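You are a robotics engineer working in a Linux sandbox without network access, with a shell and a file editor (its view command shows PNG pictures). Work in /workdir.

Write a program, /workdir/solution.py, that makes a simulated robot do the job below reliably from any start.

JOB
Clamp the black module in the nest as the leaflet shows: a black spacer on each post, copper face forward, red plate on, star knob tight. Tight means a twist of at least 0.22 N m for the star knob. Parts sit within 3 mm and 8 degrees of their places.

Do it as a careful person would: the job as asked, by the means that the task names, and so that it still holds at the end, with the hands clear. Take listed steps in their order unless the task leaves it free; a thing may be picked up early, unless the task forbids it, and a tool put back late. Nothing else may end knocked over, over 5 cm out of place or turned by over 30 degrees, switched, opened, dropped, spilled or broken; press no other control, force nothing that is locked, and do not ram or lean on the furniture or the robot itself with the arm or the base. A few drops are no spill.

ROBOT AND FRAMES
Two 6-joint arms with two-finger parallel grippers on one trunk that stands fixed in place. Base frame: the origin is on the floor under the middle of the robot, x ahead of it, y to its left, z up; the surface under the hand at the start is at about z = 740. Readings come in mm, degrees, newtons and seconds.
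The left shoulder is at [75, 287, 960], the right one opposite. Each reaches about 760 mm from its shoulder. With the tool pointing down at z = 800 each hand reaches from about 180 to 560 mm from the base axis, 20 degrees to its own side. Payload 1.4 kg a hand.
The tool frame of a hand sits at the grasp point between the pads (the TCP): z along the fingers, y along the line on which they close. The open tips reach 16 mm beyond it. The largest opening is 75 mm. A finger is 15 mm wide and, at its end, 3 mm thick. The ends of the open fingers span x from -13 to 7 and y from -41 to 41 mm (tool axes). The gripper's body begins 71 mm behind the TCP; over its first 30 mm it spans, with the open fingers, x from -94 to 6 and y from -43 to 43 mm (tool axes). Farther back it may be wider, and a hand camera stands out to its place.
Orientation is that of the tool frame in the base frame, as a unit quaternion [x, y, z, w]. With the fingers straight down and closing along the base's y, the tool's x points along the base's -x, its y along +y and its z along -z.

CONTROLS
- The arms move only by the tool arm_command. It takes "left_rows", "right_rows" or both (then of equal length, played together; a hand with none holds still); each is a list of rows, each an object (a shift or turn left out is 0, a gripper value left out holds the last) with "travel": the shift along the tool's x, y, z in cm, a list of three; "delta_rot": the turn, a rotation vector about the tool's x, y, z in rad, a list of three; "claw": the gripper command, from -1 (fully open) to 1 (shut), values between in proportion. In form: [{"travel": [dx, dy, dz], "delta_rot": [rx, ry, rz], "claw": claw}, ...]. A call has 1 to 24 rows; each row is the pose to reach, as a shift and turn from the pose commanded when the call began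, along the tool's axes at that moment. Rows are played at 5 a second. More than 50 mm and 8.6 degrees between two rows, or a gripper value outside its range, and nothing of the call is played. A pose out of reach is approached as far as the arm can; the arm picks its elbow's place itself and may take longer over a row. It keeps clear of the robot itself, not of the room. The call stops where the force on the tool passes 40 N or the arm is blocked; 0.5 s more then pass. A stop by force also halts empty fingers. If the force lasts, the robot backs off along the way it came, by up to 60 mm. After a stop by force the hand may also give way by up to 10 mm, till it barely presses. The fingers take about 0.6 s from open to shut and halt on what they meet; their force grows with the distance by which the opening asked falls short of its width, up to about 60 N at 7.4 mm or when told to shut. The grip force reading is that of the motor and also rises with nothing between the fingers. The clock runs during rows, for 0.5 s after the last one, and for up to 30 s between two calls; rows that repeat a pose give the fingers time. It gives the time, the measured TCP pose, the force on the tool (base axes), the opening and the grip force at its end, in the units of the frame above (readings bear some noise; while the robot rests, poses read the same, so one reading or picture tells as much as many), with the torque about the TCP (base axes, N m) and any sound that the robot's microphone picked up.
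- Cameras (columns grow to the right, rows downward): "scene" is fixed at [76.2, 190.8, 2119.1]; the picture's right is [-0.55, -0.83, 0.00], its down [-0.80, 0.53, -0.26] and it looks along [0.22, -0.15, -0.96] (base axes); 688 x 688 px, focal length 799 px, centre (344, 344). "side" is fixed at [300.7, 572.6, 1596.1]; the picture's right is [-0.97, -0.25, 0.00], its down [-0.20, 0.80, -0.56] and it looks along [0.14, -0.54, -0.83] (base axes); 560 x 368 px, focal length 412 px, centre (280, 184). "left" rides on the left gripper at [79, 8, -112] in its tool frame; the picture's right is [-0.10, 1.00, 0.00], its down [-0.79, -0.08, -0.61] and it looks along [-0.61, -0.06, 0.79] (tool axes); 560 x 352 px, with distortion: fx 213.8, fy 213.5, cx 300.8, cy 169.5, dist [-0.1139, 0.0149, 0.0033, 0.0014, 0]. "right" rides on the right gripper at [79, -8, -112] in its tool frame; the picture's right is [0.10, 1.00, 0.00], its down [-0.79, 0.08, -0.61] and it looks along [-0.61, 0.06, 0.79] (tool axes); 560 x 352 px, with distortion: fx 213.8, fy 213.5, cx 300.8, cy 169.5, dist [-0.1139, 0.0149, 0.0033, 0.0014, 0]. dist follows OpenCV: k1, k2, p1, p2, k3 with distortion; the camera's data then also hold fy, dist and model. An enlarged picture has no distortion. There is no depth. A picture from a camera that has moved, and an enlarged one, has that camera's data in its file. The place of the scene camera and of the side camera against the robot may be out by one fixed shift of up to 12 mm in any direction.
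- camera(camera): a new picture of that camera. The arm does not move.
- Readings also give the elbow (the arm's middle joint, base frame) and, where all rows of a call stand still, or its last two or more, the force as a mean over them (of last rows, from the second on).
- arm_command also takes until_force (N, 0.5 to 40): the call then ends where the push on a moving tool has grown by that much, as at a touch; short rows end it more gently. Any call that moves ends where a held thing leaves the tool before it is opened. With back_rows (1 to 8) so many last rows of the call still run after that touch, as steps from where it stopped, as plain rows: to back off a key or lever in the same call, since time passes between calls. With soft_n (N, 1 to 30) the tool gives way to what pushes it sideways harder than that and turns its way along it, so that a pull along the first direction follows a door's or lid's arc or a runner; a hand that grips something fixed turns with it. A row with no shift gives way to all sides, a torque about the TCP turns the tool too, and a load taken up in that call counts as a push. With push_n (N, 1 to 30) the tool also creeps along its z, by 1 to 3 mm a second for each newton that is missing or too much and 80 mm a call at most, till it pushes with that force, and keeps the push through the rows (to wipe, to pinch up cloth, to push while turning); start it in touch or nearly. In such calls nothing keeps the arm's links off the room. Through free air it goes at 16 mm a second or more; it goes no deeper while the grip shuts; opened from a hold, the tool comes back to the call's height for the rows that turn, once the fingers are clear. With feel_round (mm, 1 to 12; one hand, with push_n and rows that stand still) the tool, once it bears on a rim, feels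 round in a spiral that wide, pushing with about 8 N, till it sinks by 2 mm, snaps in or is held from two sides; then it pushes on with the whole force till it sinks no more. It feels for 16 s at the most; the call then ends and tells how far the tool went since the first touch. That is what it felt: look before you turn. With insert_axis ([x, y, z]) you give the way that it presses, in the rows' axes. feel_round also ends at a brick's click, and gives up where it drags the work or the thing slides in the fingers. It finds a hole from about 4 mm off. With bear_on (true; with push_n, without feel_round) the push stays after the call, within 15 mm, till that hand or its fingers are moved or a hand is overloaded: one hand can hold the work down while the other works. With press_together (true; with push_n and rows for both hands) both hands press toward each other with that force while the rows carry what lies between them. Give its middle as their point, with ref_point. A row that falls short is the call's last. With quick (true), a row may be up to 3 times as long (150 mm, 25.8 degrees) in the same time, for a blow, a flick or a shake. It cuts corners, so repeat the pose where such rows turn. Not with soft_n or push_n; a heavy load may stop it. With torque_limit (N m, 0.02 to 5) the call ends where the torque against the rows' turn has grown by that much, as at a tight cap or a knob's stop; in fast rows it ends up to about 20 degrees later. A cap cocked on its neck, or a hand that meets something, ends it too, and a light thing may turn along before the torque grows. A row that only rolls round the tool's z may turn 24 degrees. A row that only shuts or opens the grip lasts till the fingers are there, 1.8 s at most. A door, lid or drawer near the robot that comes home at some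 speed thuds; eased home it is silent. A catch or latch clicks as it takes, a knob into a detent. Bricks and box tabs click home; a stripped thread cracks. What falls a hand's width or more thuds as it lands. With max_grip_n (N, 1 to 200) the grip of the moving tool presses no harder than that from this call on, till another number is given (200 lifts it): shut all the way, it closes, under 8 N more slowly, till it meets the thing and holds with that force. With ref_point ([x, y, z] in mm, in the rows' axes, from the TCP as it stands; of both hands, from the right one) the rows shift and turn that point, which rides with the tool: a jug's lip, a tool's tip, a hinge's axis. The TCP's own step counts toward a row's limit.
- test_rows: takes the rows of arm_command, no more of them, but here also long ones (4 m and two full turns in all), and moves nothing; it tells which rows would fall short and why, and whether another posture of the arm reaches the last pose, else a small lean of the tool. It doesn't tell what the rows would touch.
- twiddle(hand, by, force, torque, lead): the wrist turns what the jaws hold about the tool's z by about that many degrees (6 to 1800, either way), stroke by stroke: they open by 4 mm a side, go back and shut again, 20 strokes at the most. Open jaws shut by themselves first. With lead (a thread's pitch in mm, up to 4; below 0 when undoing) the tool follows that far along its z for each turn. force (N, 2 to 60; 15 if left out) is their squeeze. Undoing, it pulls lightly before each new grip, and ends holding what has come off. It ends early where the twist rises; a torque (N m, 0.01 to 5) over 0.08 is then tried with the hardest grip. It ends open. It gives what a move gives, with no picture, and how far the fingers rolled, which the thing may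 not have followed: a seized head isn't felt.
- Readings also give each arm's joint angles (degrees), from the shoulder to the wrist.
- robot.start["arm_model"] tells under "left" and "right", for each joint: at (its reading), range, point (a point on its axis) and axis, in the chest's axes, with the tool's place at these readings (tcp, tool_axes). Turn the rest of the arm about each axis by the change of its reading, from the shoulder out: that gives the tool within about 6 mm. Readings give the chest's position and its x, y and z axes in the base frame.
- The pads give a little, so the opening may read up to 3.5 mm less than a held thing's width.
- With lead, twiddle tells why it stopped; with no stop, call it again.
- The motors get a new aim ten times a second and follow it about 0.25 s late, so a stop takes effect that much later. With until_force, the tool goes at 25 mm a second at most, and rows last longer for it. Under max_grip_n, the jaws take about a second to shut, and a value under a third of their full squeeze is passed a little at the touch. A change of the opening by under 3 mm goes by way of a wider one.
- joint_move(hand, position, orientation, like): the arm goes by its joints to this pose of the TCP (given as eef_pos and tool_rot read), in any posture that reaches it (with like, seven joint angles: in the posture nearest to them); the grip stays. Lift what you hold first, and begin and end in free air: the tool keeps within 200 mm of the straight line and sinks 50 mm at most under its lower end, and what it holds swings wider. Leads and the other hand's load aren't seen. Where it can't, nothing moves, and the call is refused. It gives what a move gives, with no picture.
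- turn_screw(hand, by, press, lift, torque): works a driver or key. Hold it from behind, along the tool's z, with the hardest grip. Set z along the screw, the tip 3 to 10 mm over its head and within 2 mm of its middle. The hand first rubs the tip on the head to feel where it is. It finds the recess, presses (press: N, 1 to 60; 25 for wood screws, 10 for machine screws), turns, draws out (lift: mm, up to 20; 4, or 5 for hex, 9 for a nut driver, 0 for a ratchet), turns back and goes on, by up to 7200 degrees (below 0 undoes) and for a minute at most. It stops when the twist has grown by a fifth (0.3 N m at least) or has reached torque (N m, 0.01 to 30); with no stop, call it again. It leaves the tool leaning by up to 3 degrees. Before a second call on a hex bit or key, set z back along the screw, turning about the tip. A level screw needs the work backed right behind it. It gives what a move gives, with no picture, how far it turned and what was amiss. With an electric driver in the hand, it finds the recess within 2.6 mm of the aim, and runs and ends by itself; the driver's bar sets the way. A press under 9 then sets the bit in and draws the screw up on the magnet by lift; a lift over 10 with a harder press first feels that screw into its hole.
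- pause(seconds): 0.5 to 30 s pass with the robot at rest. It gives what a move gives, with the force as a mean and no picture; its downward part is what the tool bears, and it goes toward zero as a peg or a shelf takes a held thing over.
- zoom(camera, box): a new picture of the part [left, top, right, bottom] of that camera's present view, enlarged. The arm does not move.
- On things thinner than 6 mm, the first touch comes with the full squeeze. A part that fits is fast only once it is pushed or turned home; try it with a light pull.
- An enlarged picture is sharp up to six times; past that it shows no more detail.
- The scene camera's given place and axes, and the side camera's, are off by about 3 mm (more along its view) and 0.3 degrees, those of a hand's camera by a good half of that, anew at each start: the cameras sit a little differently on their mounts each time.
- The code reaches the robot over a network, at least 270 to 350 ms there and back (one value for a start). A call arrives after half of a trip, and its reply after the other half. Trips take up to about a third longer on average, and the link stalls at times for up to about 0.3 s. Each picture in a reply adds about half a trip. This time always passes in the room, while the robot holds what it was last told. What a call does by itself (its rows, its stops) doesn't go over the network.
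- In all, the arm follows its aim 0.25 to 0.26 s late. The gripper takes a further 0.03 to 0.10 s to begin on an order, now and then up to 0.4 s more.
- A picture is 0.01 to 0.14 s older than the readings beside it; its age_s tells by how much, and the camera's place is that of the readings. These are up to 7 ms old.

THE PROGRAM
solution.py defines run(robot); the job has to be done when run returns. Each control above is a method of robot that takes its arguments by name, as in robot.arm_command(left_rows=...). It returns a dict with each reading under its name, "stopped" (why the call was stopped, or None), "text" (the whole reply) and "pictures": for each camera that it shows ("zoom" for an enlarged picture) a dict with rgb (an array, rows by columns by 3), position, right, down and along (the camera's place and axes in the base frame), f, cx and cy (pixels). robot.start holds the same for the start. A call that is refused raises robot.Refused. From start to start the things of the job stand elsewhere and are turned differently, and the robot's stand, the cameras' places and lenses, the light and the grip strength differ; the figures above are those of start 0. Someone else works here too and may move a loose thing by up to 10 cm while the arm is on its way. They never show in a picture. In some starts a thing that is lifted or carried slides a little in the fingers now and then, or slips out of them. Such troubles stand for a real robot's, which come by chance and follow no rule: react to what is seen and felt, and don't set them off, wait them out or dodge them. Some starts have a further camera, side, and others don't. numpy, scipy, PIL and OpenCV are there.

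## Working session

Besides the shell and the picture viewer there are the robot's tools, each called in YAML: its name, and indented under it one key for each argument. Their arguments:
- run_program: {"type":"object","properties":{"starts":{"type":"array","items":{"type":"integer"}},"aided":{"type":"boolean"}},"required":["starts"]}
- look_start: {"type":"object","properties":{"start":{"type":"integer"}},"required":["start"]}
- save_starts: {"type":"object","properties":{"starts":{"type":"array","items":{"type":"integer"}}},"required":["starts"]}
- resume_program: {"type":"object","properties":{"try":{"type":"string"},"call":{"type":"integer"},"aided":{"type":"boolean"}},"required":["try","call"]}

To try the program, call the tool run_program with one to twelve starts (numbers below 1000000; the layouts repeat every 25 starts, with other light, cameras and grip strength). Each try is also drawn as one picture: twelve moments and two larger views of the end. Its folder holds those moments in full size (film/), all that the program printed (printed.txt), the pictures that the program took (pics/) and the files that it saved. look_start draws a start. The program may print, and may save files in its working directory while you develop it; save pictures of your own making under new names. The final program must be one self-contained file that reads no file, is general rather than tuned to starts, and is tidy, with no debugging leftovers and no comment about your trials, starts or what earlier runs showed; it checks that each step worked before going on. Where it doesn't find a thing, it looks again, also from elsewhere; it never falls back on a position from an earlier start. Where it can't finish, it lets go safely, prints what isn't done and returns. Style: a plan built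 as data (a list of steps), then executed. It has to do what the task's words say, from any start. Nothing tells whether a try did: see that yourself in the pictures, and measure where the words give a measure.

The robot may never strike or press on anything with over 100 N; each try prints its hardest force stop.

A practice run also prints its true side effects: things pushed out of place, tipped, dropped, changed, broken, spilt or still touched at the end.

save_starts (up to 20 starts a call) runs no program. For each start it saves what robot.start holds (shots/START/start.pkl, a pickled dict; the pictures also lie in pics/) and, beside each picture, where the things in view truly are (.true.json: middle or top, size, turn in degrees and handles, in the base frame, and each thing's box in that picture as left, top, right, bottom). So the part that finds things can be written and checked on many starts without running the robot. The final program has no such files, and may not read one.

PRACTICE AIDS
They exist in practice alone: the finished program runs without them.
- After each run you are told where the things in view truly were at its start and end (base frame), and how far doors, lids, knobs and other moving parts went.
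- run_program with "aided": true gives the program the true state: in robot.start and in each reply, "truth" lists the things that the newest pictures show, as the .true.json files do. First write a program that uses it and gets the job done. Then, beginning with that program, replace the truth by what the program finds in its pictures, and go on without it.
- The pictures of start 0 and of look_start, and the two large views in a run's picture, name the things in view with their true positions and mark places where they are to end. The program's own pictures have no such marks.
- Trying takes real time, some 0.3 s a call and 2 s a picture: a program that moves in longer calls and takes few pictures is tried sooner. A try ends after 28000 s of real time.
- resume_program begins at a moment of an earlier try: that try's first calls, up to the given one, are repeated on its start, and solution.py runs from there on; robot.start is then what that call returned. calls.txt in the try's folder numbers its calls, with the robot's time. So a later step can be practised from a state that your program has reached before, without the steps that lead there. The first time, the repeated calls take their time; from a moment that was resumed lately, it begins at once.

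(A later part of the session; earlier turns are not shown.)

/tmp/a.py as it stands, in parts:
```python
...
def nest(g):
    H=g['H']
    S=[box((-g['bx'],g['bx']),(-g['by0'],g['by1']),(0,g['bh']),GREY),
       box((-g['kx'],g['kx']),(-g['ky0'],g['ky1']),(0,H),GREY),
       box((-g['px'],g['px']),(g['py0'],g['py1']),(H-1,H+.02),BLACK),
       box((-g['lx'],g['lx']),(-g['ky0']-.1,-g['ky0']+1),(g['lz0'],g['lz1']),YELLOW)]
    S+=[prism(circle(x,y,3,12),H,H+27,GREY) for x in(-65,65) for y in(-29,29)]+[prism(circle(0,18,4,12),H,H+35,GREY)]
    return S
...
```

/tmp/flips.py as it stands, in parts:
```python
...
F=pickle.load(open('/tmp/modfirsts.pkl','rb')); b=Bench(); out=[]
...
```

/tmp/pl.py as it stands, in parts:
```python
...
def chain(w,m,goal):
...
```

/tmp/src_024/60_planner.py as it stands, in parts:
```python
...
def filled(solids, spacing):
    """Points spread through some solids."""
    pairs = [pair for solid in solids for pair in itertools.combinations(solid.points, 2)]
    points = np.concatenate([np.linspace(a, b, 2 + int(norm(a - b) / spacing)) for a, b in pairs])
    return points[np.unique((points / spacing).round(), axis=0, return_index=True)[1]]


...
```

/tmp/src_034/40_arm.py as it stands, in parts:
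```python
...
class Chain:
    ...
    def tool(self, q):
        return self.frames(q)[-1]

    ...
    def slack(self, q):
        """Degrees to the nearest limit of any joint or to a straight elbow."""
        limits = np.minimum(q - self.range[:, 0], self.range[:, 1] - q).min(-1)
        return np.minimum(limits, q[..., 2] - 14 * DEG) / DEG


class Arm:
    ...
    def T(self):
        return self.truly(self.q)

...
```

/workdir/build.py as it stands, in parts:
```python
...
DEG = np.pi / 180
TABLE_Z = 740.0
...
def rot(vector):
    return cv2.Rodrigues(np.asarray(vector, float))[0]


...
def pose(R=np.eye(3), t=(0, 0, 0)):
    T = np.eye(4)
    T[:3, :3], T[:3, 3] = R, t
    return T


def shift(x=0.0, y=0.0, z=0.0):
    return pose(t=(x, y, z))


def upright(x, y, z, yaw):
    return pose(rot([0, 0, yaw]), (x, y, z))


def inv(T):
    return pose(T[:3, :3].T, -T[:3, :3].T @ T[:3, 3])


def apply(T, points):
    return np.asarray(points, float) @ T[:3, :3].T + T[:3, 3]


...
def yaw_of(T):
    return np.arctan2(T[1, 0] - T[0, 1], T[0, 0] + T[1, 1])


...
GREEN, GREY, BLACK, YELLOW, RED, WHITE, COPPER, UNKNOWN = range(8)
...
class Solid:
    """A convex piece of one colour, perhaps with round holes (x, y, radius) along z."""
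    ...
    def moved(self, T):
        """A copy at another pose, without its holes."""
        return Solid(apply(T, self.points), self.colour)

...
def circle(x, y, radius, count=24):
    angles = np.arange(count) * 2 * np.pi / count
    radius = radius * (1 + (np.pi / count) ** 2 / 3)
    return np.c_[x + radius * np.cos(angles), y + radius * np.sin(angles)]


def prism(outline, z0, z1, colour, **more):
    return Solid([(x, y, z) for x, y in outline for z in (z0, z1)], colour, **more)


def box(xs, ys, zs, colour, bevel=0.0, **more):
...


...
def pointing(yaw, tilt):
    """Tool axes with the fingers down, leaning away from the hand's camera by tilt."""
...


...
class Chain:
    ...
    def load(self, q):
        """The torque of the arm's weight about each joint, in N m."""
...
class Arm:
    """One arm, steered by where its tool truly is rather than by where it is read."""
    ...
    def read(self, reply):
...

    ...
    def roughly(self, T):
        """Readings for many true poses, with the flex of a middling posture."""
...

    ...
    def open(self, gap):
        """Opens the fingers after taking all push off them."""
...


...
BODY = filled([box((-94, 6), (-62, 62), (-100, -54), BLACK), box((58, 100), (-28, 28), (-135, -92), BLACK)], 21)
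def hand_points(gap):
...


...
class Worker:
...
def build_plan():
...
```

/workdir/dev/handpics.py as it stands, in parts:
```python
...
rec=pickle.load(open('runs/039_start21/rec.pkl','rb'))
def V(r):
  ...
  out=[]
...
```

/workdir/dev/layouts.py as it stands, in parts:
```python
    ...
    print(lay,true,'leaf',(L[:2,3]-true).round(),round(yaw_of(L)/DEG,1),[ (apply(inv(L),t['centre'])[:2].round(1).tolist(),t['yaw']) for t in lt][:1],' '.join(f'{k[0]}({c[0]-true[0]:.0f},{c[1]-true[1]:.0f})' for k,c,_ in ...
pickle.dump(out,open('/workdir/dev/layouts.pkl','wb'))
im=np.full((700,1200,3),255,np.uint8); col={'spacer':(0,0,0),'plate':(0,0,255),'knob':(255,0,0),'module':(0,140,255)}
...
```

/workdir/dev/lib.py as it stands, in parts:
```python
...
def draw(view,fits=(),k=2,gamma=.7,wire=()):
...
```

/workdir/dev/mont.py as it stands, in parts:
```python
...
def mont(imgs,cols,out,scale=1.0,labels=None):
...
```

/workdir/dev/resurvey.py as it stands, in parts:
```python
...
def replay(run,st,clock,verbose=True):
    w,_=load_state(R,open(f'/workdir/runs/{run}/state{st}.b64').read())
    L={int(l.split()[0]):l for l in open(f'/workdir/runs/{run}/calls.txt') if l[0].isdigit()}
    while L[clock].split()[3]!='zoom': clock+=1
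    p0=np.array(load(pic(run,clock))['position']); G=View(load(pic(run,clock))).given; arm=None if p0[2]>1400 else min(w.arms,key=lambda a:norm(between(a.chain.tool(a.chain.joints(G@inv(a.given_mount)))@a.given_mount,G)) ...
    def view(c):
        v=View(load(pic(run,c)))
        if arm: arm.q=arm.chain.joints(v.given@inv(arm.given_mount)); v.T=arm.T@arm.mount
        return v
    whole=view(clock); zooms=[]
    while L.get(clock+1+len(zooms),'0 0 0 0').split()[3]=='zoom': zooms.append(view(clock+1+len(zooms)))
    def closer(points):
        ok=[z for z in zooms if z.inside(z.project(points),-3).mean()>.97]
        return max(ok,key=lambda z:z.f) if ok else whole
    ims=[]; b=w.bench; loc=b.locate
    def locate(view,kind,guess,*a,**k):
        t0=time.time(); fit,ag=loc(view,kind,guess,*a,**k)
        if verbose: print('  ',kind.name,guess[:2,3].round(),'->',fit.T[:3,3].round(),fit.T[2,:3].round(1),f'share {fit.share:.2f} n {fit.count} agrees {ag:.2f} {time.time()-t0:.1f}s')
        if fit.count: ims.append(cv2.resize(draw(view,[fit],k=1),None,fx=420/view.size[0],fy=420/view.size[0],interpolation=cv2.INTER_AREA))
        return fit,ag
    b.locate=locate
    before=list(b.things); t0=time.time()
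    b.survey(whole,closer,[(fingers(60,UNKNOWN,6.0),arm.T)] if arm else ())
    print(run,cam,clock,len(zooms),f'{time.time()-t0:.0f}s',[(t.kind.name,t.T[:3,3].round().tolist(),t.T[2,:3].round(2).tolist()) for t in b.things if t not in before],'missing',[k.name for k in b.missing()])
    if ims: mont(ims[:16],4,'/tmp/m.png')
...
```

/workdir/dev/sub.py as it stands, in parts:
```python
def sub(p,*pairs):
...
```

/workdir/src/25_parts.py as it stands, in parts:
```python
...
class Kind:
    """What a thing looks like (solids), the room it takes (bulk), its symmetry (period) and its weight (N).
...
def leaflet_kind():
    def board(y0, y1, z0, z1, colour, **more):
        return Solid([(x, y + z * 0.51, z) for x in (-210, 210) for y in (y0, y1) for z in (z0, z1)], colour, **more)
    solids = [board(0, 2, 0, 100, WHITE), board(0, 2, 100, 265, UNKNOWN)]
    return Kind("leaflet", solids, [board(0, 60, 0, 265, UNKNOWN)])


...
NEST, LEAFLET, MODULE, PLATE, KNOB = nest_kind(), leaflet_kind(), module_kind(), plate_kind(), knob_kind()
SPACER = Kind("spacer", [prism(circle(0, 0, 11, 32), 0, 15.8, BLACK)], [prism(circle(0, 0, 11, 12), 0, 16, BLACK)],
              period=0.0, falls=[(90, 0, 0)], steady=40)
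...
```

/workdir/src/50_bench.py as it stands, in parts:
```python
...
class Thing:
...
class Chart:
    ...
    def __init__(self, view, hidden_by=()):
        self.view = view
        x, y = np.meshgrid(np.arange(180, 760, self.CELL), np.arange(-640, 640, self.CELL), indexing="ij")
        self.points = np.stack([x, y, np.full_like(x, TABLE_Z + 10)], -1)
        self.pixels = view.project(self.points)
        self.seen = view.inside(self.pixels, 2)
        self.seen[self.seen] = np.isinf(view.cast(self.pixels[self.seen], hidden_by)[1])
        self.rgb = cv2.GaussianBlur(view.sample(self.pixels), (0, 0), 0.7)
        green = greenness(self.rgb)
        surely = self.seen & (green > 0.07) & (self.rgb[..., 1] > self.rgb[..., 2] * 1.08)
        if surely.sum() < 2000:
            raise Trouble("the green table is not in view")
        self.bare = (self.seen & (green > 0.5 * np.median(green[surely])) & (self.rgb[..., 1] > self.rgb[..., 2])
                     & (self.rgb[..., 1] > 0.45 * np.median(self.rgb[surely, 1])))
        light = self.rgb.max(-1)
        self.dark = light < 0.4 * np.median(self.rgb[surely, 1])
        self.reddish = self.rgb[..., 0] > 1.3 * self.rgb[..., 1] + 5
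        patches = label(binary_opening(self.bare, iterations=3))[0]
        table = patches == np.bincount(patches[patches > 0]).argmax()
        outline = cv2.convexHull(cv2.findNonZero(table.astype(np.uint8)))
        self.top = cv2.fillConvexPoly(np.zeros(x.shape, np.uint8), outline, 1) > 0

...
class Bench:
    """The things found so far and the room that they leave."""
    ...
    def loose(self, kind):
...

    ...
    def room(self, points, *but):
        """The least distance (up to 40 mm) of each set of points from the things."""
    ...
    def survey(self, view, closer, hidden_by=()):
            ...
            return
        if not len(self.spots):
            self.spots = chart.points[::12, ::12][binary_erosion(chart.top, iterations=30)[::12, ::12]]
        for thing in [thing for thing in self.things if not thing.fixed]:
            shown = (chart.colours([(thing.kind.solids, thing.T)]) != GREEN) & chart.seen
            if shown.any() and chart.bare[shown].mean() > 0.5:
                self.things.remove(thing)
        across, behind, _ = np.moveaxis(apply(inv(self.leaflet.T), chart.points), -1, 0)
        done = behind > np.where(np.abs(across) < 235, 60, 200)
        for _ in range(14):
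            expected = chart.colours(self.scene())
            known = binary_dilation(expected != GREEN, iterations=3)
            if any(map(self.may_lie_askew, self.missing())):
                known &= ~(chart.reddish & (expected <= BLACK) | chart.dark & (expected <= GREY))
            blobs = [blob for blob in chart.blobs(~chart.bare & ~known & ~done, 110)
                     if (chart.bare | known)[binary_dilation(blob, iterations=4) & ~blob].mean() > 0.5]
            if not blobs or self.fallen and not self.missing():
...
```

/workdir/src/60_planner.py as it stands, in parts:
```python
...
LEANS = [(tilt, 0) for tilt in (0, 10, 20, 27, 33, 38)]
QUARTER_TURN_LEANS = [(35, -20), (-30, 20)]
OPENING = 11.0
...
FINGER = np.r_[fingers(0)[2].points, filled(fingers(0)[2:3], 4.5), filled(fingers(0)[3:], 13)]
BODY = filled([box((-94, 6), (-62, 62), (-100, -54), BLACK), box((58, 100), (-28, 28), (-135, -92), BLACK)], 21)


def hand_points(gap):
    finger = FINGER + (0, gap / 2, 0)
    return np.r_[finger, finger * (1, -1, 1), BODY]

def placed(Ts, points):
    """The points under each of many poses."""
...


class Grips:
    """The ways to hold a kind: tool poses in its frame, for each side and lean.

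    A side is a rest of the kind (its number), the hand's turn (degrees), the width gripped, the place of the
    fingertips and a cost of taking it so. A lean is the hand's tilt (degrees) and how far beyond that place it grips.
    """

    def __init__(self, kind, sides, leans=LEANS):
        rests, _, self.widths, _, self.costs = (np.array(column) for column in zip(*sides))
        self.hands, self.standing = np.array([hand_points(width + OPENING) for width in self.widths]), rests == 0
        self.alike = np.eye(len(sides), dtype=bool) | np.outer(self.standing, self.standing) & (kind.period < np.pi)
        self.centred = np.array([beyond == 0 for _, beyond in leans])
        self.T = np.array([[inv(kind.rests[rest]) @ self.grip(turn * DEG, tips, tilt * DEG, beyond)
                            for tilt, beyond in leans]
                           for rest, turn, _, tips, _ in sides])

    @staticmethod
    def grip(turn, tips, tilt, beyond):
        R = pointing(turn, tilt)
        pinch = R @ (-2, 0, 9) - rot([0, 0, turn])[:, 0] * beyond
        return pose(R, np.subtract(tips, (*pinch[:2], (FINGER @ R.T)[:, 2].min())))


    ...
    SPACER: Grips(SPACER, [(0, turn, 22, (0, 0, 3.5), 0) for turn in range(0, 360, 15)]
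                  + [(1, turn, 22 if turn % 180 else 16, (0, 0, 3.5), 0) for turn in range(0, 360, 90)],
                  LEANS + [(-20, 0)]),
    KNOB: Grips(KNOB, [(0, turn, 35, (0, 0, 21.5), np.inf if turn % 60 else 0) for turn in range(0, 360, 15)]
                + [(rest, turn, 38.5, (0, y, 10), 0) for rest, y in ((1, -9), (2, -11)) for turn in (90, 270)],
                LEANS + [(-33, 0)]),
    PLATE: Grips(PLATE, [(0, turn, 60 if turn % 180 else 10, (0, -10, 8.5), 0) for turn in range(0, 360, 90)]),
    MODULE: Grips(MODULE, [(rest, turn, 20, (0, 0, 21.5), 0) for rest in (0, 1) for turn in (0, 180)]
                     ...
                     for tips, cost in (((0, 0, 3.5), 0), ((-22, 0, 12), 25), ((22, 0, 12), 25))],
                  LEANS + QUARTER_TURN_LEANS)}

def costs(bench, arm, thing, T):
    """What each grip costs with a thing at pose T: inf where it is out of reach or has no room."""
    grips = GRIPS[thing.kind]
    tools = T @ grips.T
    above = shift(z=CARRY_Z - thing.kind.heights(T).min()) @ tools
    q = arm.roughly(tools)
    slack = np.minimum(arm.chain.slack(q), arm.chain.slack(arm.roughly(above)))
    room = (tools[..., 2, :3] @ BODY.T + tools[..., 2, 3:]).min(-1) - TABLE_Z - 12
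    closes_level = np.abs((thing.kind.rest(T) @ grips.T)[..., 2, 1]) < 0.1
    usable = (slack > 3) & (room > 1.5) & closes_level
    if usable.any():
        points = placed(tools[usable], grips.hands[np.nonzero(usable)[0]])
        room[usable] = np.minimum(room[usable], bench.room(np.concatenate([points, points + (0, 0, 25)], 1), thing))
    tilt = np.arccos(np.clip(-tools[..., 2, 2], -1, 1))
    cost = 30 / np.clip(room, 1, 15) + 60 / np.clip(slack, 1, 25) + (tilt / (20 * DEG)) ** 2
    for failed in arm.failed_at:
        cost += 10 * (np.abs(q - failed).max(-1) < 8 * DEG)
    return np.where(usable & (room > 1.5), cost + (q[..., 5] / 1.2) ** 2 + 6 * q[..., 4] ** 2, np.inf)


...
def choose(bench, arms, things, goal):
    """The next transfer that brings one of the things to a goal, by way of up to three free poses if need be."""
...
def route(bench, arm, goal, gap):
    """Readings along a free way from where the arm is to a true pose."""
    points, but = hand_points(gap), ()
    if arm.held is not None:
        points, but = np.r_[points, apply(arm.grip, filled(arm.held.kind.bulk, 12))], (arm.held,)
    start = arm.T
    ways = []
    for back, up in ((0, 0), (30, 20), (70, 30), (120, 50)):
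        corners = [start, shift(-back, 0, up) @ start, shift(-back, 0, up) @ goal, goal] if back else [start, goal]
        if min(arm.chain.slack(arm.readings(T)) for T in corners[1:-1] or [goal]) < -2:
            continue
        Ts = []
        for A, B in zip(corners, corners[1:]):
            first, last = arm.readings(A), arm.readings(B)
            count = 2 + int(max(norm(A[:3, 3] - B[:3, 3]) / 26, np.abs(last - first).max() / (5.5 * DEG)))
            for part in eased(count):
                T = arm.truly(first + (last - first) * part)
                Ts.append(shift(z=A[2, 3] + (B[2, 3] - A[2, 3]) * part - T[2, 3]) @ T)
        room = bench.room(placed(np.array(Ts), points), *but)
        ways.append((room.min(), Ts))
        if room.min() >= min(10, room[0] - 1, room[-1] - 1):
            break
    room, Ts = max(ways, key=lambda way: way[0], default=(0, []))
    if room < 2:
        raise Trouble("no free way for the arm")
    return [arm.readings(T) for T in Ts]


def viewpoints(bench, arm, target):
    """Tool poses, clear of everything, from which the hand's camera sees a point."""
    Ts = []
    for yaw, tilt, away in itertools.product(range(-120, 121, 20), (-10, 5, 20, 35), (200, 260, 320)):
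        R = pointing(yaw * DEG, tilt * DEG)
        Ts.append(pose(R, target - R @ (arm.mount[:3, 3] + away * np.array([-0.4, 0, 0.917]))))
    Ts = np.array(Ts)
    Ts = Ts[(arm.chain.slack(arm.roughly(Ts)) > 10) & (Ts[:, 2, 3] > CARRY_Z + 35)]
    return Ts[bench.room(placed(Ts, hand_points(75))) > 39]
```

View /tmp/m.png

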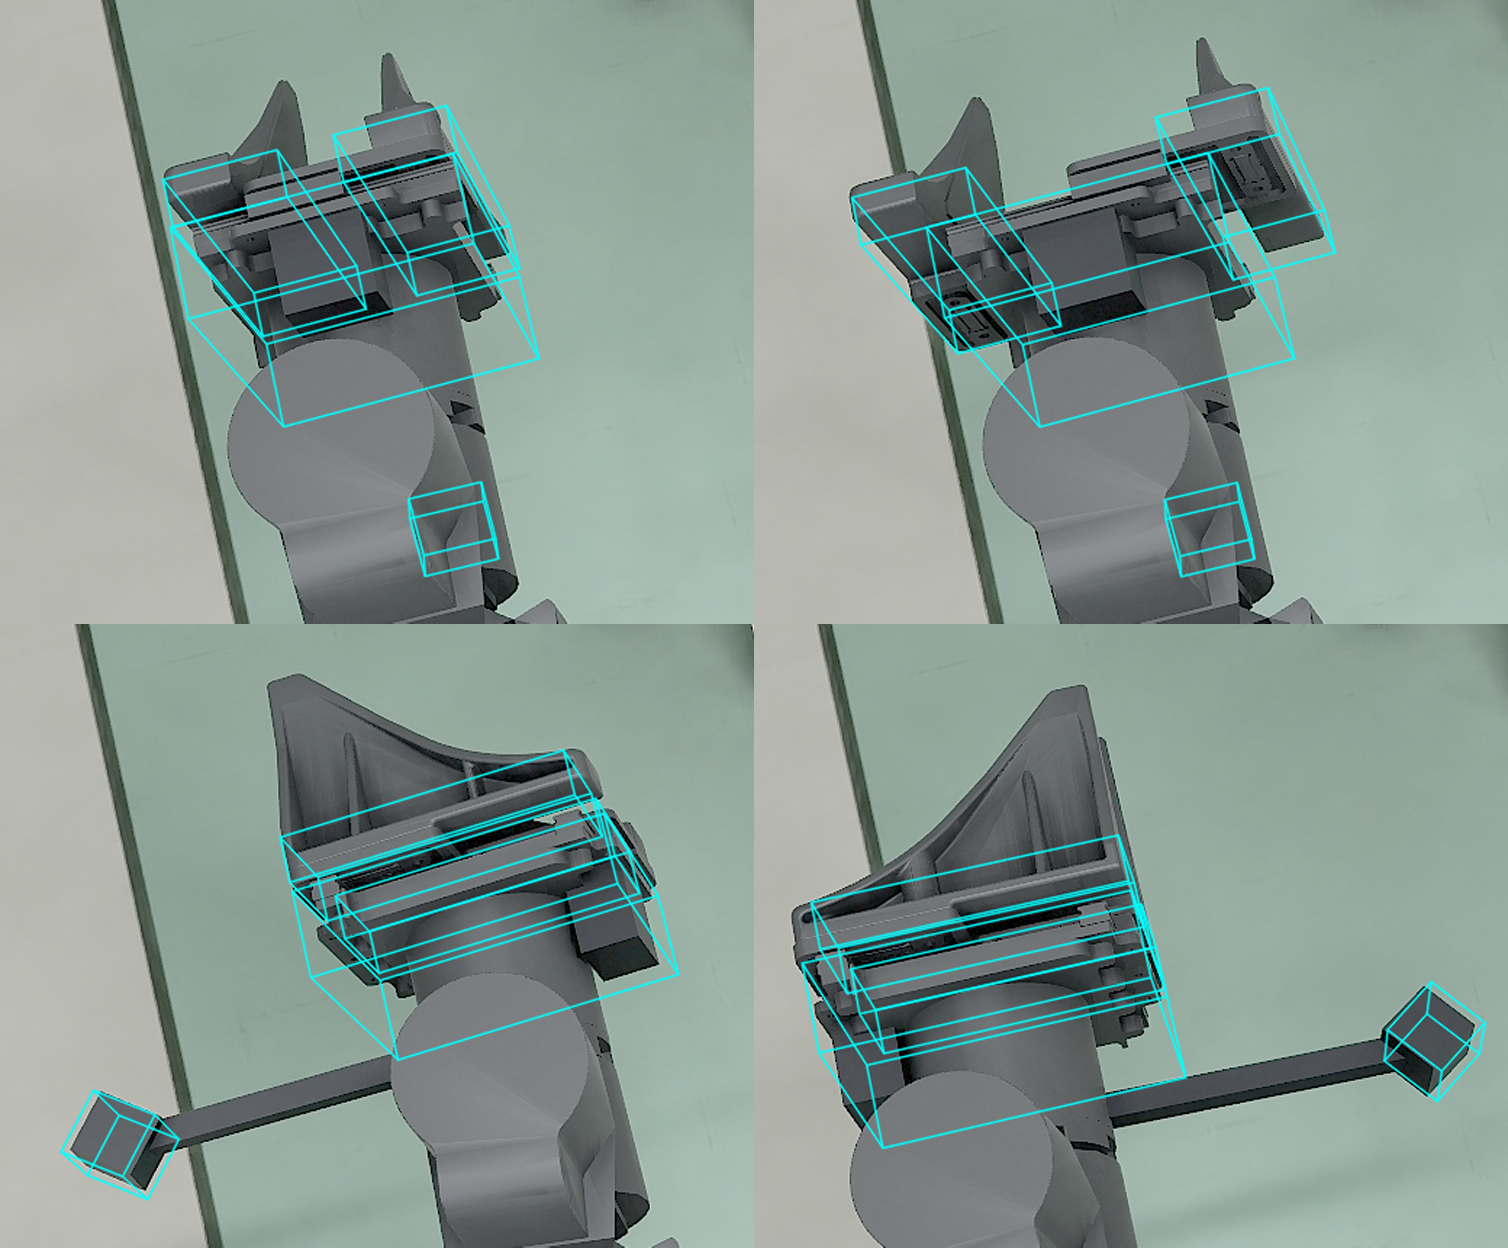

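View /tmp/m2.png

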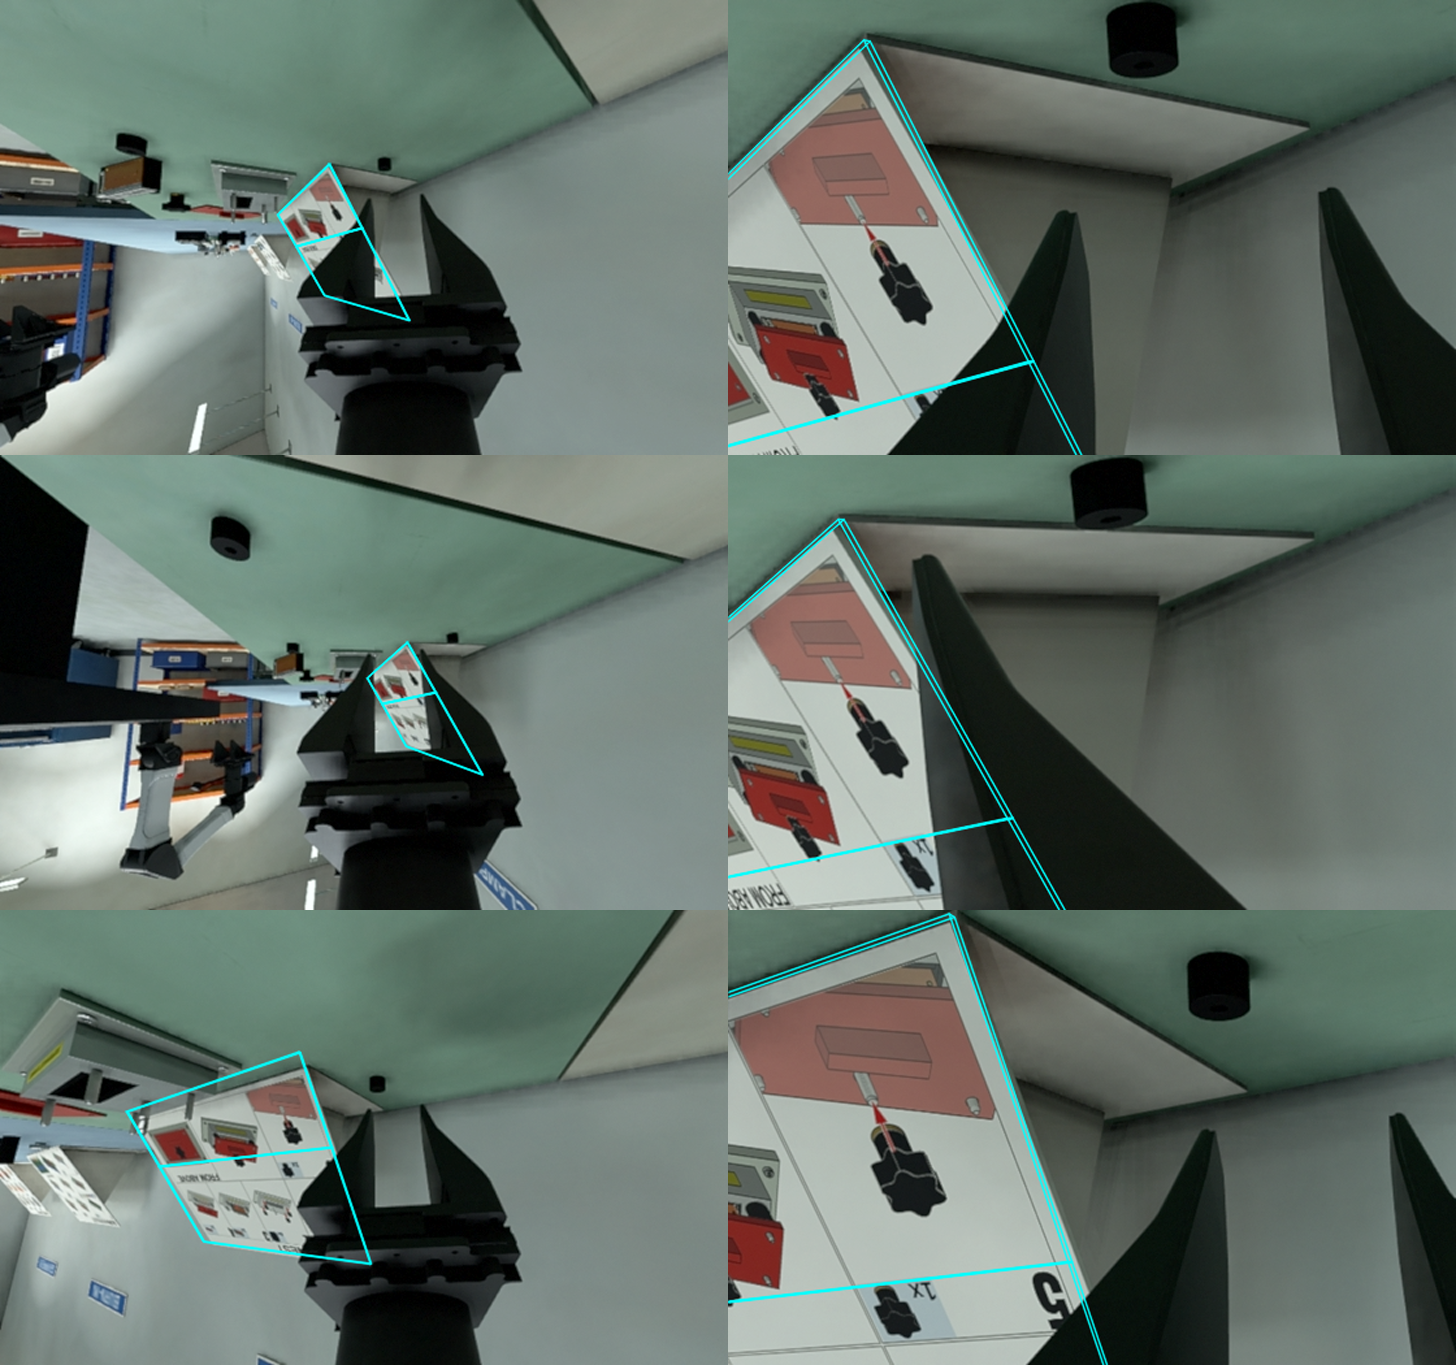

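```bash
cd /workdir; export OMP_NUM_THREADS=1; python3 - <<'E'
exec(open('dev/handpics.py').read().split("if __name__")[0])
C=pose(Rotation.from_matrix(np.array([[-0.10,1,0],[-0.79,-0.08,-0.61],[-0.61,-0.06,0.79]]).T).as_matrix(),(79,8,-112))
out=[]
for i,roll in ((0,0),(4,85),(5,-85)):
    r=rec[i]; v=V(r); T=r[6]@shift(*{0:(0,.5,1),2:(0,1,1),4:(3,0,.6),5:(1.4,0,.6)}[i])
    W=shift(-44,0,-166)@upright(0,0,0,-roll*DEG)@pose(rot([0,-np.pi/2,0]))
    shapes=[prism(circle(0,0,31,12),30,88,BLACK).moved(W),box((-10,10),(-10,10),(-22,-2),BLACK).moved(C)]
    o=draw(v,k=2,gamma=.5,wire=[(shapes,T)]); out.append(o)
mont([out[0][600:1200,300:1000],out[1][600:1200,200:1200][:,:700],out[2][600:1200,600:1300],out[2][600:1200,200:900]],2,'/tmp/m.png')
CAM=box((-10,10),(-10,10),(-22,-2),BLACK).moved(C).points; print(CAM)
class R: Refused=Exception
r=R(); r.start=pickle.load(open('shots/21/start.pkl','rb')); arm=Arm(r,'left')
for tilt in (45,48,50,52,54,56):
  row=[]
  for roll in (0,10,20,30,40,-10,-20,-30,-40):
    Rm=pointing(0,tilt*DEG)@rot([0,0,roll*DEG]); F=hand_points(22)[:-len(BODY)]
    low=(F@Rm[2]).min(); cam=(CAM@Rm[2]).min()-low+3.5; pinch=Rm@(-2,0,9)
    xs=np.arange(640,830.); T=np.array([pose(Rm,(x-pinch[0],300-pinch[1],TABLE_Z+3.5-low)) for x in xs])
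    ok=arm.roughly(T)[:,2]>10*DEG
    row.append(f'{xs[ok].max()-60:.0f}/{cam:4.1f}/{np.degrees(np.arcsin(Rm[2,1])):3.0f}')
  print(tilt,*row,sep='  ')
E
```

```text
[[ 101.25    0.17 -123.3 ]
 [  89.09   -1.04 -107.47]
 [  85.5    -1.42 -135.52]
 [  73.34   -2.62 -119.69]
 [  99.26   20.07 -123.31]
 [  87.1    18.86 -107.48]
 [  83.51   18.48 -135.53]
 [  71.34   17.28 -119.7 ]]
45  680/31.5/  0  681/33.9/  7  682/38.1/ 14  684/43.9/ 21  686/51.1/ 27  681/33.1/ -7  682/35.1/-14  684/38.8/-21  686/44.1/-27
48  691/23.8/  0  691/26.3/  7  692/30.7/ 15  694/36.8/ 22  697/44.4/ 29  691/25.5/ -7  692/27.6/-15  694/31.5/-22  697/37.0/-29
50  697/18.6/  0  698/21.2/  8  699/25.8/ 15  701/32.0/ 23  703/39.8/ 29  698/20.4/ -8  699/22.5/-15  701/26.5/-23  703/32.2/-29
52  704/13.4/  0  704/16.1/  8  705/20.8/ 16  707/27.2/ 23  709/35.2/ 30  704/15.2/ -8  705/17.5/-16  707/21.6/-23  709/27.4/-30
54  710/ 7.7/  0  710/10.8/  8  711/15.8/ 16  713/22.4/ 24  715/30.6/ 31  710/ 9.5/ -8  711/12.1/-16  713/16.6/-24  715/22.6/-31
56  716/ 1.8/  0  716/ 5.0/  8  717/10.5/ 16  719/17.5/ 24  720/26.0/ 32  716/ 3.7/ -8  717/ 6.3/-16  719/11.2/-24  720/17.7/-32
```

View /tmp/m.png

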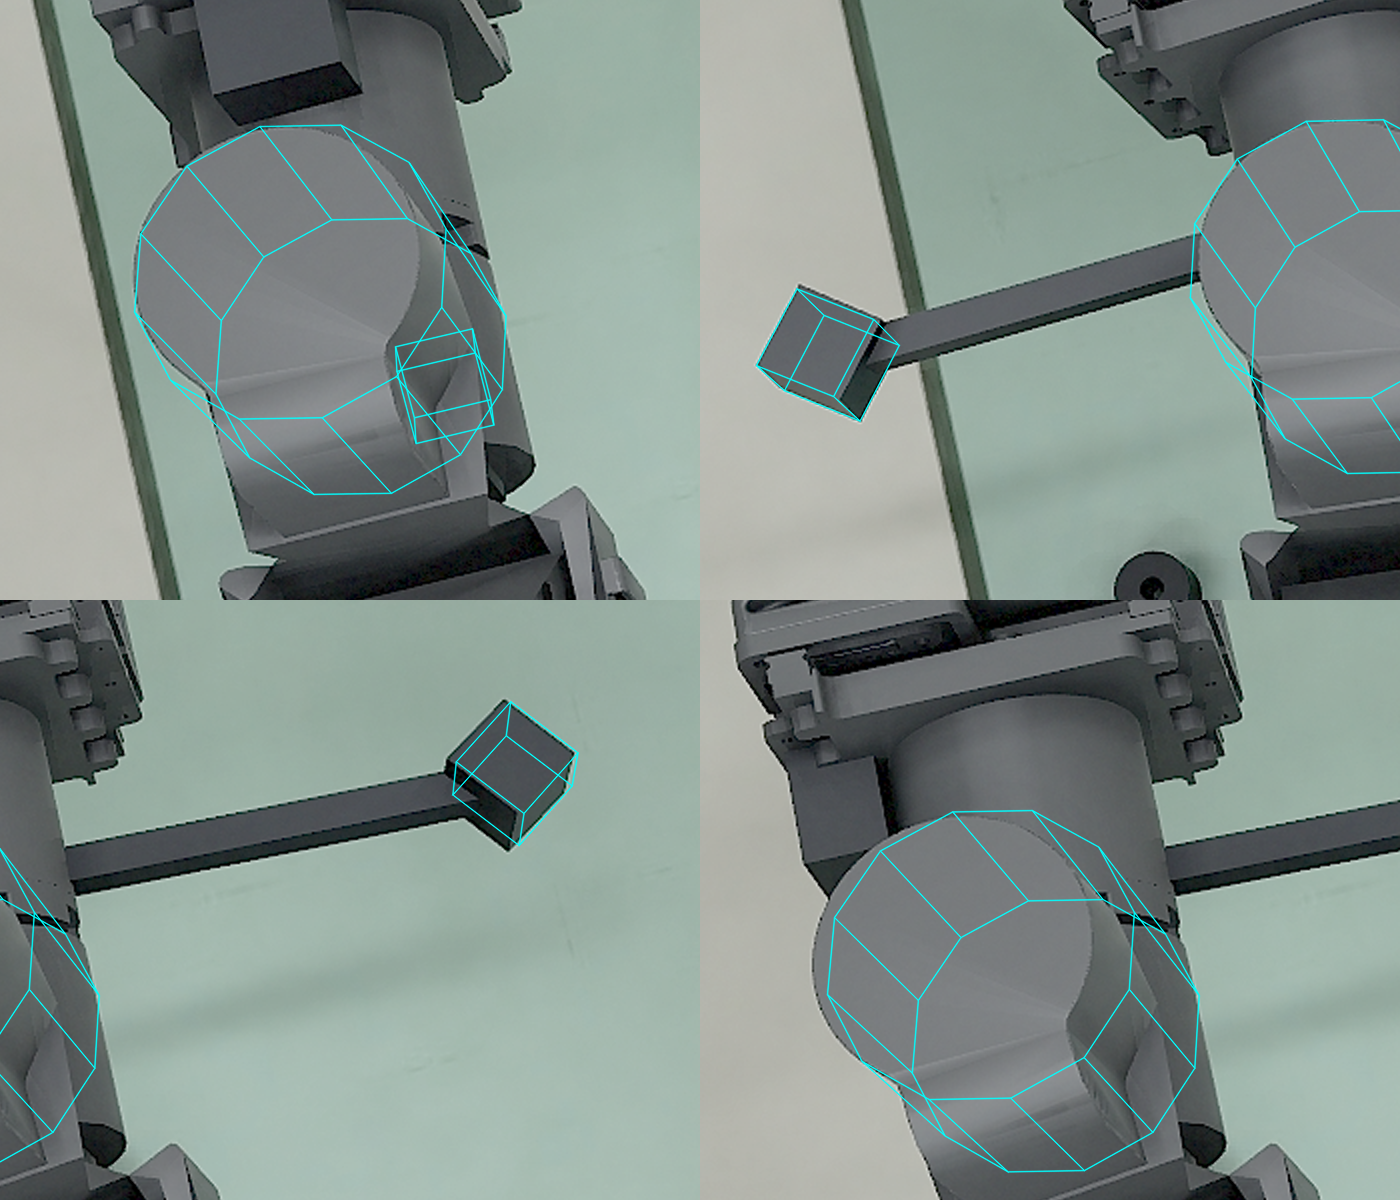

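```bash
cd /workdir; export OMP_NUM_THREADS=1; rm -rf /tmp/src_037; cp -r src /tmp/src_037; cat > dev/shuffle.py <<'E'
"""planner only: share of shuffled layouts in which some part has no way to its place.  usage: shuffle.py srcdir seed count"""
import sys,glob,pickle,time
exec(''.join(open(f).read() for f in sorted(glob.glob(sys.argv[1]+'/*.py'))))
def note(*a): pass
np.set_printoptions(suppress=True,precision=1,linewidth=170)
L=pickle.load(open('/workdir/dev/layouts.pkl','rb')); K={'spacer':SPACER,'module':MODULE,'plate':PLATE,'knob':KNOB}
class R: Refused=Exception
r=R(); r.start=pickle.load(open('/workdir/shots/21/start.pkl','rb')); arms=Worker(r).arms
rng=np.random.default_rng(int(sys.argv[2]))
pool={k:[np.subtract(c,o['nest']) for o in L.values() for kk,c,_ in o['parts'] if kk==k] for k in K}
def bench(nest,leaf):
    b=Bench(); b.nest=Thing(NEST,upright(*nest,TABLE_Z,-np.pi/2),True); b.leaflet=Thing(LEAFLET,leaf,True); b.things=[b.nest,b.leaflet]
    b.spots=np.array([(nest[0]+x,nest[1]+y,750) for x in range(-150,230,24) for y in range(-340,360,24)],float); return b
def real(lay):
    o=L[lay]; b=bench(o['nest'],o['leaflet'])
    for k,c,yaw in o['parts']: b.things.append(Thing(K[k],upright(*c,TABLE_Z,yaw*DEG)))
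    return b
def shuffled():
    o,p=L[rng.integers(25)],L[rng.integers(25)]; nest=o['nest']; leaf=shift(*(nest-p['nest']))@p['leaflet']; b=bench(nest,leaf)
    for k in ['plate','module','knob']+['spacer']*4:
        while True:
            c=pool[k][rng.integers(len(pool[k]))]+rng.normal(0,18,2); T=upright(*(nest+c),TABLE_Z,rng.uniform(-np.pi,np.pi)); pts=apply(T,filled(K[k].bulk,8)); l=apply(inv(leaf),pts)
            if b.room(pts)>12 and -195<c[0]<170 and not((abs(l[:,0])<222)&(l[:,1]>-12)).any(): break
        b.things.append(Thing(K[k],T))
    return b
def play(b):
    out=[]
    for step in build_plan()[1:8]:
        kind,place=step.arguments[:2]; early=step.arguments[3] if len(step.arguments)>3 else 0; goal=b.nest.T@shift(*place)@shift(z=early)
        for _ in range(5):
            t=choose(b,arms,b.loose(kind),goal); tilt=np.arccos(-(t.thing.T@t.grip)[2,2])/DEG
            if not np.isfinite(t.cost):
                out.append(f'FAIL:{kind.name}{t.thing.T[:2,3].round()}{apply(inv(b.leaflet.T),t.thing.T[:3,3])[:2].round()}y{yaw_of(t.thing.T)/DEG:.0f}'); t.thing.T,t.thing.fixed=goal,True; break
            out.append(f'{kind.name[0]}{t.arm.name[0].upper()}{tilt:.0f}:{t.cost:.0f}'+('' if t.final else '>')); t.thing.T=t.goal
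            if t.final: t.thing.T,t.thing.fixed=shift(z=-early)@t.goal,True; break
        else: out.append('LOOP'); t.thing.T,t.thing.fixed=goal,True
    return out
if int(sys.argv[3])==0:
    for lay in range(25): t0=time.time(); print(lay,*play(real(lay)),f'{time.time()-t0:.0f}s',flush=True)
else:
    bad=0
    for i in range(int(sys.argv[3])):
        b=shuffled(); o=play(b); f=[x for x in o if x[:4] in('FAIL','LOOP')]
        if f: bad+=1; print(i,b.nest.T[:2,3],*f,flush=True)
    print('bad',bad,'of',sys.argv[3])
E
python3 - <<'E'
exec(open('dev/sub.py').read())
sub('src/25_parts.py',('''    solids = [board(0, 2, 0, 100, WHITE), board(0, 2, 100, 265, UNKNOWN)]
    return Kind("leaflet", solids, [board(0, 60, 0, 265, UNKNOWN)])
''','''    solids = [board(0, 2, 0, 100, WHITE), board(0, 2, 100, 265, UNKNOWN), box((-210, 210), (3, 193), (0, 3), UNKNOWN)]
    bulk = [board(-2, 12, 0, 265, UNKNOWN, 215), board(0, 200, 0, 265, UNKNOWN, 170),
            box((-212, 212), (0, 195), (0, 4), UNKNOWN)]
    return Kind("leaflet", solids, bulk)
'''),
('''    def board(y0, y1, z0, z1, colour, **more):
        return Solid([(x, y + z * 0.51, z) for x in (-210, 210) for y in (y0, y1) for z in (z0, z1)], colour, **more)
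''','''    def board(y0, y1, z0, z1, colour, half=210):
        return Solid([(x, y + z * 0.51, z) for x in (-half, half) for y in (y0, y1) for z in (z0, z1)], colour)

'''))
sub('src/40_arm.py',("np.minimum(limits, q[..., 2] - 14 * DEG) / DEG","np.minimum(limits, 0.75 * (q[..., 2] - 6 * DEG)) / DEG"))
sub('src/50_bench.py',("np.arange(180, 760, self.CELL)","np.arange(180, 880, self.CELL)"),
("np.where(np.abs(across) < 235, 60, 200)","np.where(np.abs(across) < 213, 60, 200)"))
sub('src/60_planner.py',('''QUARTER_TURN_LEANS =''','''FAR_LEANS = [(44, -1), (50, -2), (54.5, -3)]
QUARTER_TURN_LEANS ='''),
('''BODY = filled([box((-94, 6), (-62, 62), (-100, -54), BLACK), box((58, 100), (-28, 28), (-135, -92), BLACK)], 21)


def hand_points(gap):
    finger = FINGER + (0, gap / 2, 0)
''','''CARRIAGE = filled([box((-94, 6), (26, 28), (-70, -52), BLACK)], 13)
CAMERA = Solid([(x, y, z) for x, z in ((101.5, -123), (89, -107), (71, -120), (84, -136)) for y in (-21, 21)], BLACK)
BODY = np.r_[filled([box((-94, 6), (-46, 46), (-101, -54), BLACK), box((-15, 75), (-8, 8), (-130, -118), BLACK)], 18),
             CAMERA.points, filled([CAMERA], 14)]
WRIST = np.array([(-out, u, v) for out in (50, 70, 90) for u, v in circle(0, 0, 32, 10)])


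def hand_points(gap):
    finger = np.r_[FINGER, CARRIAGE] + (0, gap / 2, 0)
'''),
('''class Grips:
''','''def occupied(arm, Ts, points):
    """The hand's points under many tool poses, and those of the wrist, which does not roll with the tool."""
    unroll = Rotation.from_rotvec(np.outer(arm.roughly(Ts)[:, 5], (0, 0, 1))).as_matrix()
    return np.concatenate([placed(Ts, points), placed(Ts, WRIST @ unroll + arm.chain.wrist)], 1)


class Grips:
'''),
("LEANS + [(-20, 0)]),","LEANS + FAR_LEANS + [(-20, 0)]),"),
("LEANS + [(-33, 0)]),","LEANS + FAR_LEANS + [(-33, 0)]),"),
("for turn in range(0, 360, 90)]),","for turn in range(0, 360, 90)],\n                 LEANS + FAR_LEANS),"),
("LEANS + QUARTER_TURN_LEANS)}","LEANS + FAR_LEANS + QUARTER_TURN_LEANS)}"),
("leans=LEANS):","leans):"),
(".min(-1) - TABLE_Z - 12",".min(-1) - TABLE_Z - 4"),
("points = placed(tools[usable], grips.hands","points = occupied(arm, tools[usable], grips.hands"),
("bench.room(placed(np.array(Ts), points), *but)","bench.room(occupied(arm, np.array(Ts), points), *but)"),
("bench.room(placed(Ts, hand_points(75))) > 39","bench.room(occupied(arm, Ts, hand_points(75))) > 39"))
E
nproc; (python3 dev/shuffle.py /tmp/src_037 0 0 > /tmp/old0.txt &  python3 dev/shuffle.py src 0 0 > /tmp/new0.txt; wait); paste -d'\n' /tmp/old0.txt /tmp/new0.txt
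```

```text
1
0 sL27:19 sR33:21 sL20:17 sL27:20 mR38:38 pR10:30> pL27:15 kL33:15 4s
0 sL27:19 sR27:21 sL20:17 sL27:20 mR38:30 pR10:30> pL27:15 kL33:15 3s
1 sL10:16 sR20:18 sL10:16 sL20:20 mL0:23 pR10:14 kL10:10 2s
1 sL10:16 sR20:18 sL0:16 sL20:20 mL0:23 pR10:13 kL10:10 3s
2 sL20:17 sR20:17 sL10:16 sL27:20 mR10:18 pR0:11 kR10:10 1s
2 sL20:17 sR20:17 sL10:16 sL27:19 mR10:18 pR0:11 kR10:10 1s
3 sR20:17 sR10:16 sL10:16 sR27:19 mR0:17 pR0:14 kR10:10 1s
3 sR20:17 sR10:16 sL10:16 sR27:19 mR0:17 pR0:14 kR10:10 1s
4 sR20:17 sR20:17 sR20:18 sR27:19 mR0:22 pR10:12 kR10:10 1s
4 sR20:17 sR20:17 sR20:18 sR27:19 mR0:22 pR10:12 kR10:10 1s
5 sR33:21 sR20:19 sL27:19 sR38:23 mL20:41> mR27:23 pR20:13 kR27:13 2s
5 sR33:21 sR20:18 sR20:18 sR33:23 mL20:40> mR27:22 pR20:13 kR27:13 3s
6 sR27:20 sR20:17 sR27:19 sL20:33> sR10:16 mR20:20 pR0:17 kR20:12 1s
6 sR27:20 sR20:17 sR27:19 sL20:33> sR10:16 mR20:20 pR0:17 kR20:12 2s
7 sR20:17 sR10:16 sL10:16 sR10:16 mL0:33> mR0:17 pR20:14 kR10:10 3s
7 sR20:17 sR10:16 sL10:16 sR10:16 mL0:33> mR0:17 pR20:14 kR10:10 4s
8 sL27:19 sR10:17 sL20:17 sR27:19 mR0:29 pR10:11 kR20:11 1s
8 sL27:19 sR10:17 sL20:17 sR27:19 mR0:29 pR10:11 kR20:11 1s
9 sL20:17 sL27:21 sL10:16 sL20:17 mL20:21 pR20:33> pL20:14 kR27:13 2s
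9 sL20:17 sL27:20 sL10:16 sL20:17 mL20:21 pR20:33> pL20:14 kR27:13 3s
10 sL10:16 sL20:18 sL0:15 sL10:16 mL0:22 pR20:14 kR27:15 1s
10 sL10:16 sL20:18 sL0:15 sL10:16 mL0:22 pR10:13 kR27:15 1s
11 sL20:17 sR20:18 sL10:16 sL20:17 mL0:37> mR27:21 pR27:17 kL20:12 2s
11 sL20:17 sR20:18 sL10:16 sL20:17 mL0:37> mR27:21 pR27:16 kL20:11 3s
12 sR27:19 sR20:18 sL20:17 sL33:22 mR33:24 pR10:14 kR20:11 1s
12 sR27:19 sR10:18 sL20:17 sL33:22 mR27:23 pR10:14 kR20:11 1s
13 sL10:16 sR20:18 sL0:15 sL38:26 mR10:18 pR10:28> pL10:12 kR20:11 2s
13 sL10:16 sR20:18 sL0:15 sL38:28 mR10:18 pR10:28> pL10:12 kR20:11 3s
14 sL20:18 sL33:21 sL10:16 sL20:19 mR0:41> mL27:22 pR0:28> pL20:13 kL27:13 3s
14 sL20:18 sL33:21 sL10:16 sL20:18 mR0:41> mL27:22 pR0:28> pL20:13 kL27:13 4s
15 sL20:17 sL27:21 sL10:16 FAIL:spacer[666. 301.][-232.   78.]y97 mL20:22 pR27:23 kL20:12 1s
15 sL20:17 sL27:20 sL10:16 sL55:79> sR10:16 mL10:22 pR27:22 kL20:12 2s
16 sR20:17 sR10:16 sL10:16 sL27:19 mL10:33> mR0:17 pR0:11 kR10:10 2s
16 sR20:17 sR10:16 sL10:16 sL27:19 mL10:33> mR0:17 pR0:11 kR10:10 3s
17 sL20:18 sR20:21 sL10:16 sL27:19 mR20:20 pR20:15 kR20:12 0s
17 sL20:18 sR20:21 sL10:16 sL27:19 mR20:20 pR20:15 kR20:12 1s
18 sL10:16 sL20:17 sL0:15 sL10:16 mL0:34> mL0:18 pR0:27> pL10:11 kL10:10 3s
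18 sL10:16 sL20:17 sL0:15 sL10:16 mL0:34> mL0:18 pR0:27> pL10:11 kL10:10 4s
19 sL27:19 sR10:20 sL20:17 sL33:22 mR10:17 pR10:11 kR20:11 1s
19 sL27:19 sR10:20 sL20:17 sL33:22 mR10:17 pR10:11 kR20:11 2s
20 sR27:20 sR33:23 sL33:21 sL27:36> sR10:17 mR0:22 pR20:14 kR20:12 1s
20 sR27:20 sR33:22 sL33:21 sL27:36> sR10:17 mR0:22 pR20:14 kR20:12 2s
21 sL38:24 sR38:23 sL27:20 FAIL:spacer[761. 186.][-259.   69.]y-46 FAIL:module[462.  16.][ -84. -226.]y-128 FAIL:plate[ 567. -289.][ 219. -116.]y147 kR38:19 3s
21 sL38:24 sR33:22 sL27:20 sL54:89> sR27:19 FAIL:module[462.  16.][ -84. -226.]y-128 FAIL:plate[ 567. -289.][ 219. -116.]y147 kR38:18 4s
22 sL20:17 sR27:19 sL10:16 sL20:17 mL20:19 pR27:15 kL20:12 0s
22 sL20:17 sR27:19 sL10:16 sL20:17 mL20:19 pR27:15 kL20:11 1s
23 sR27:19 sR10:17 sR20:17 sL33:22 mR10:20 pR20:18 kR20:11 0s
23 sR27:19 sR10:16 sR20:17 sL33:21 mR10:20 pR20:17 kR20:11 1s
24 sR20:17 sR10:16 sL20:19 sR38:23 mR0:26 pR10:13 kR10:10 0s
24 sR20:17 sR10:16 sL20:18 sR38:23 mR0:26 pR10:13 kR10:10 1s
```

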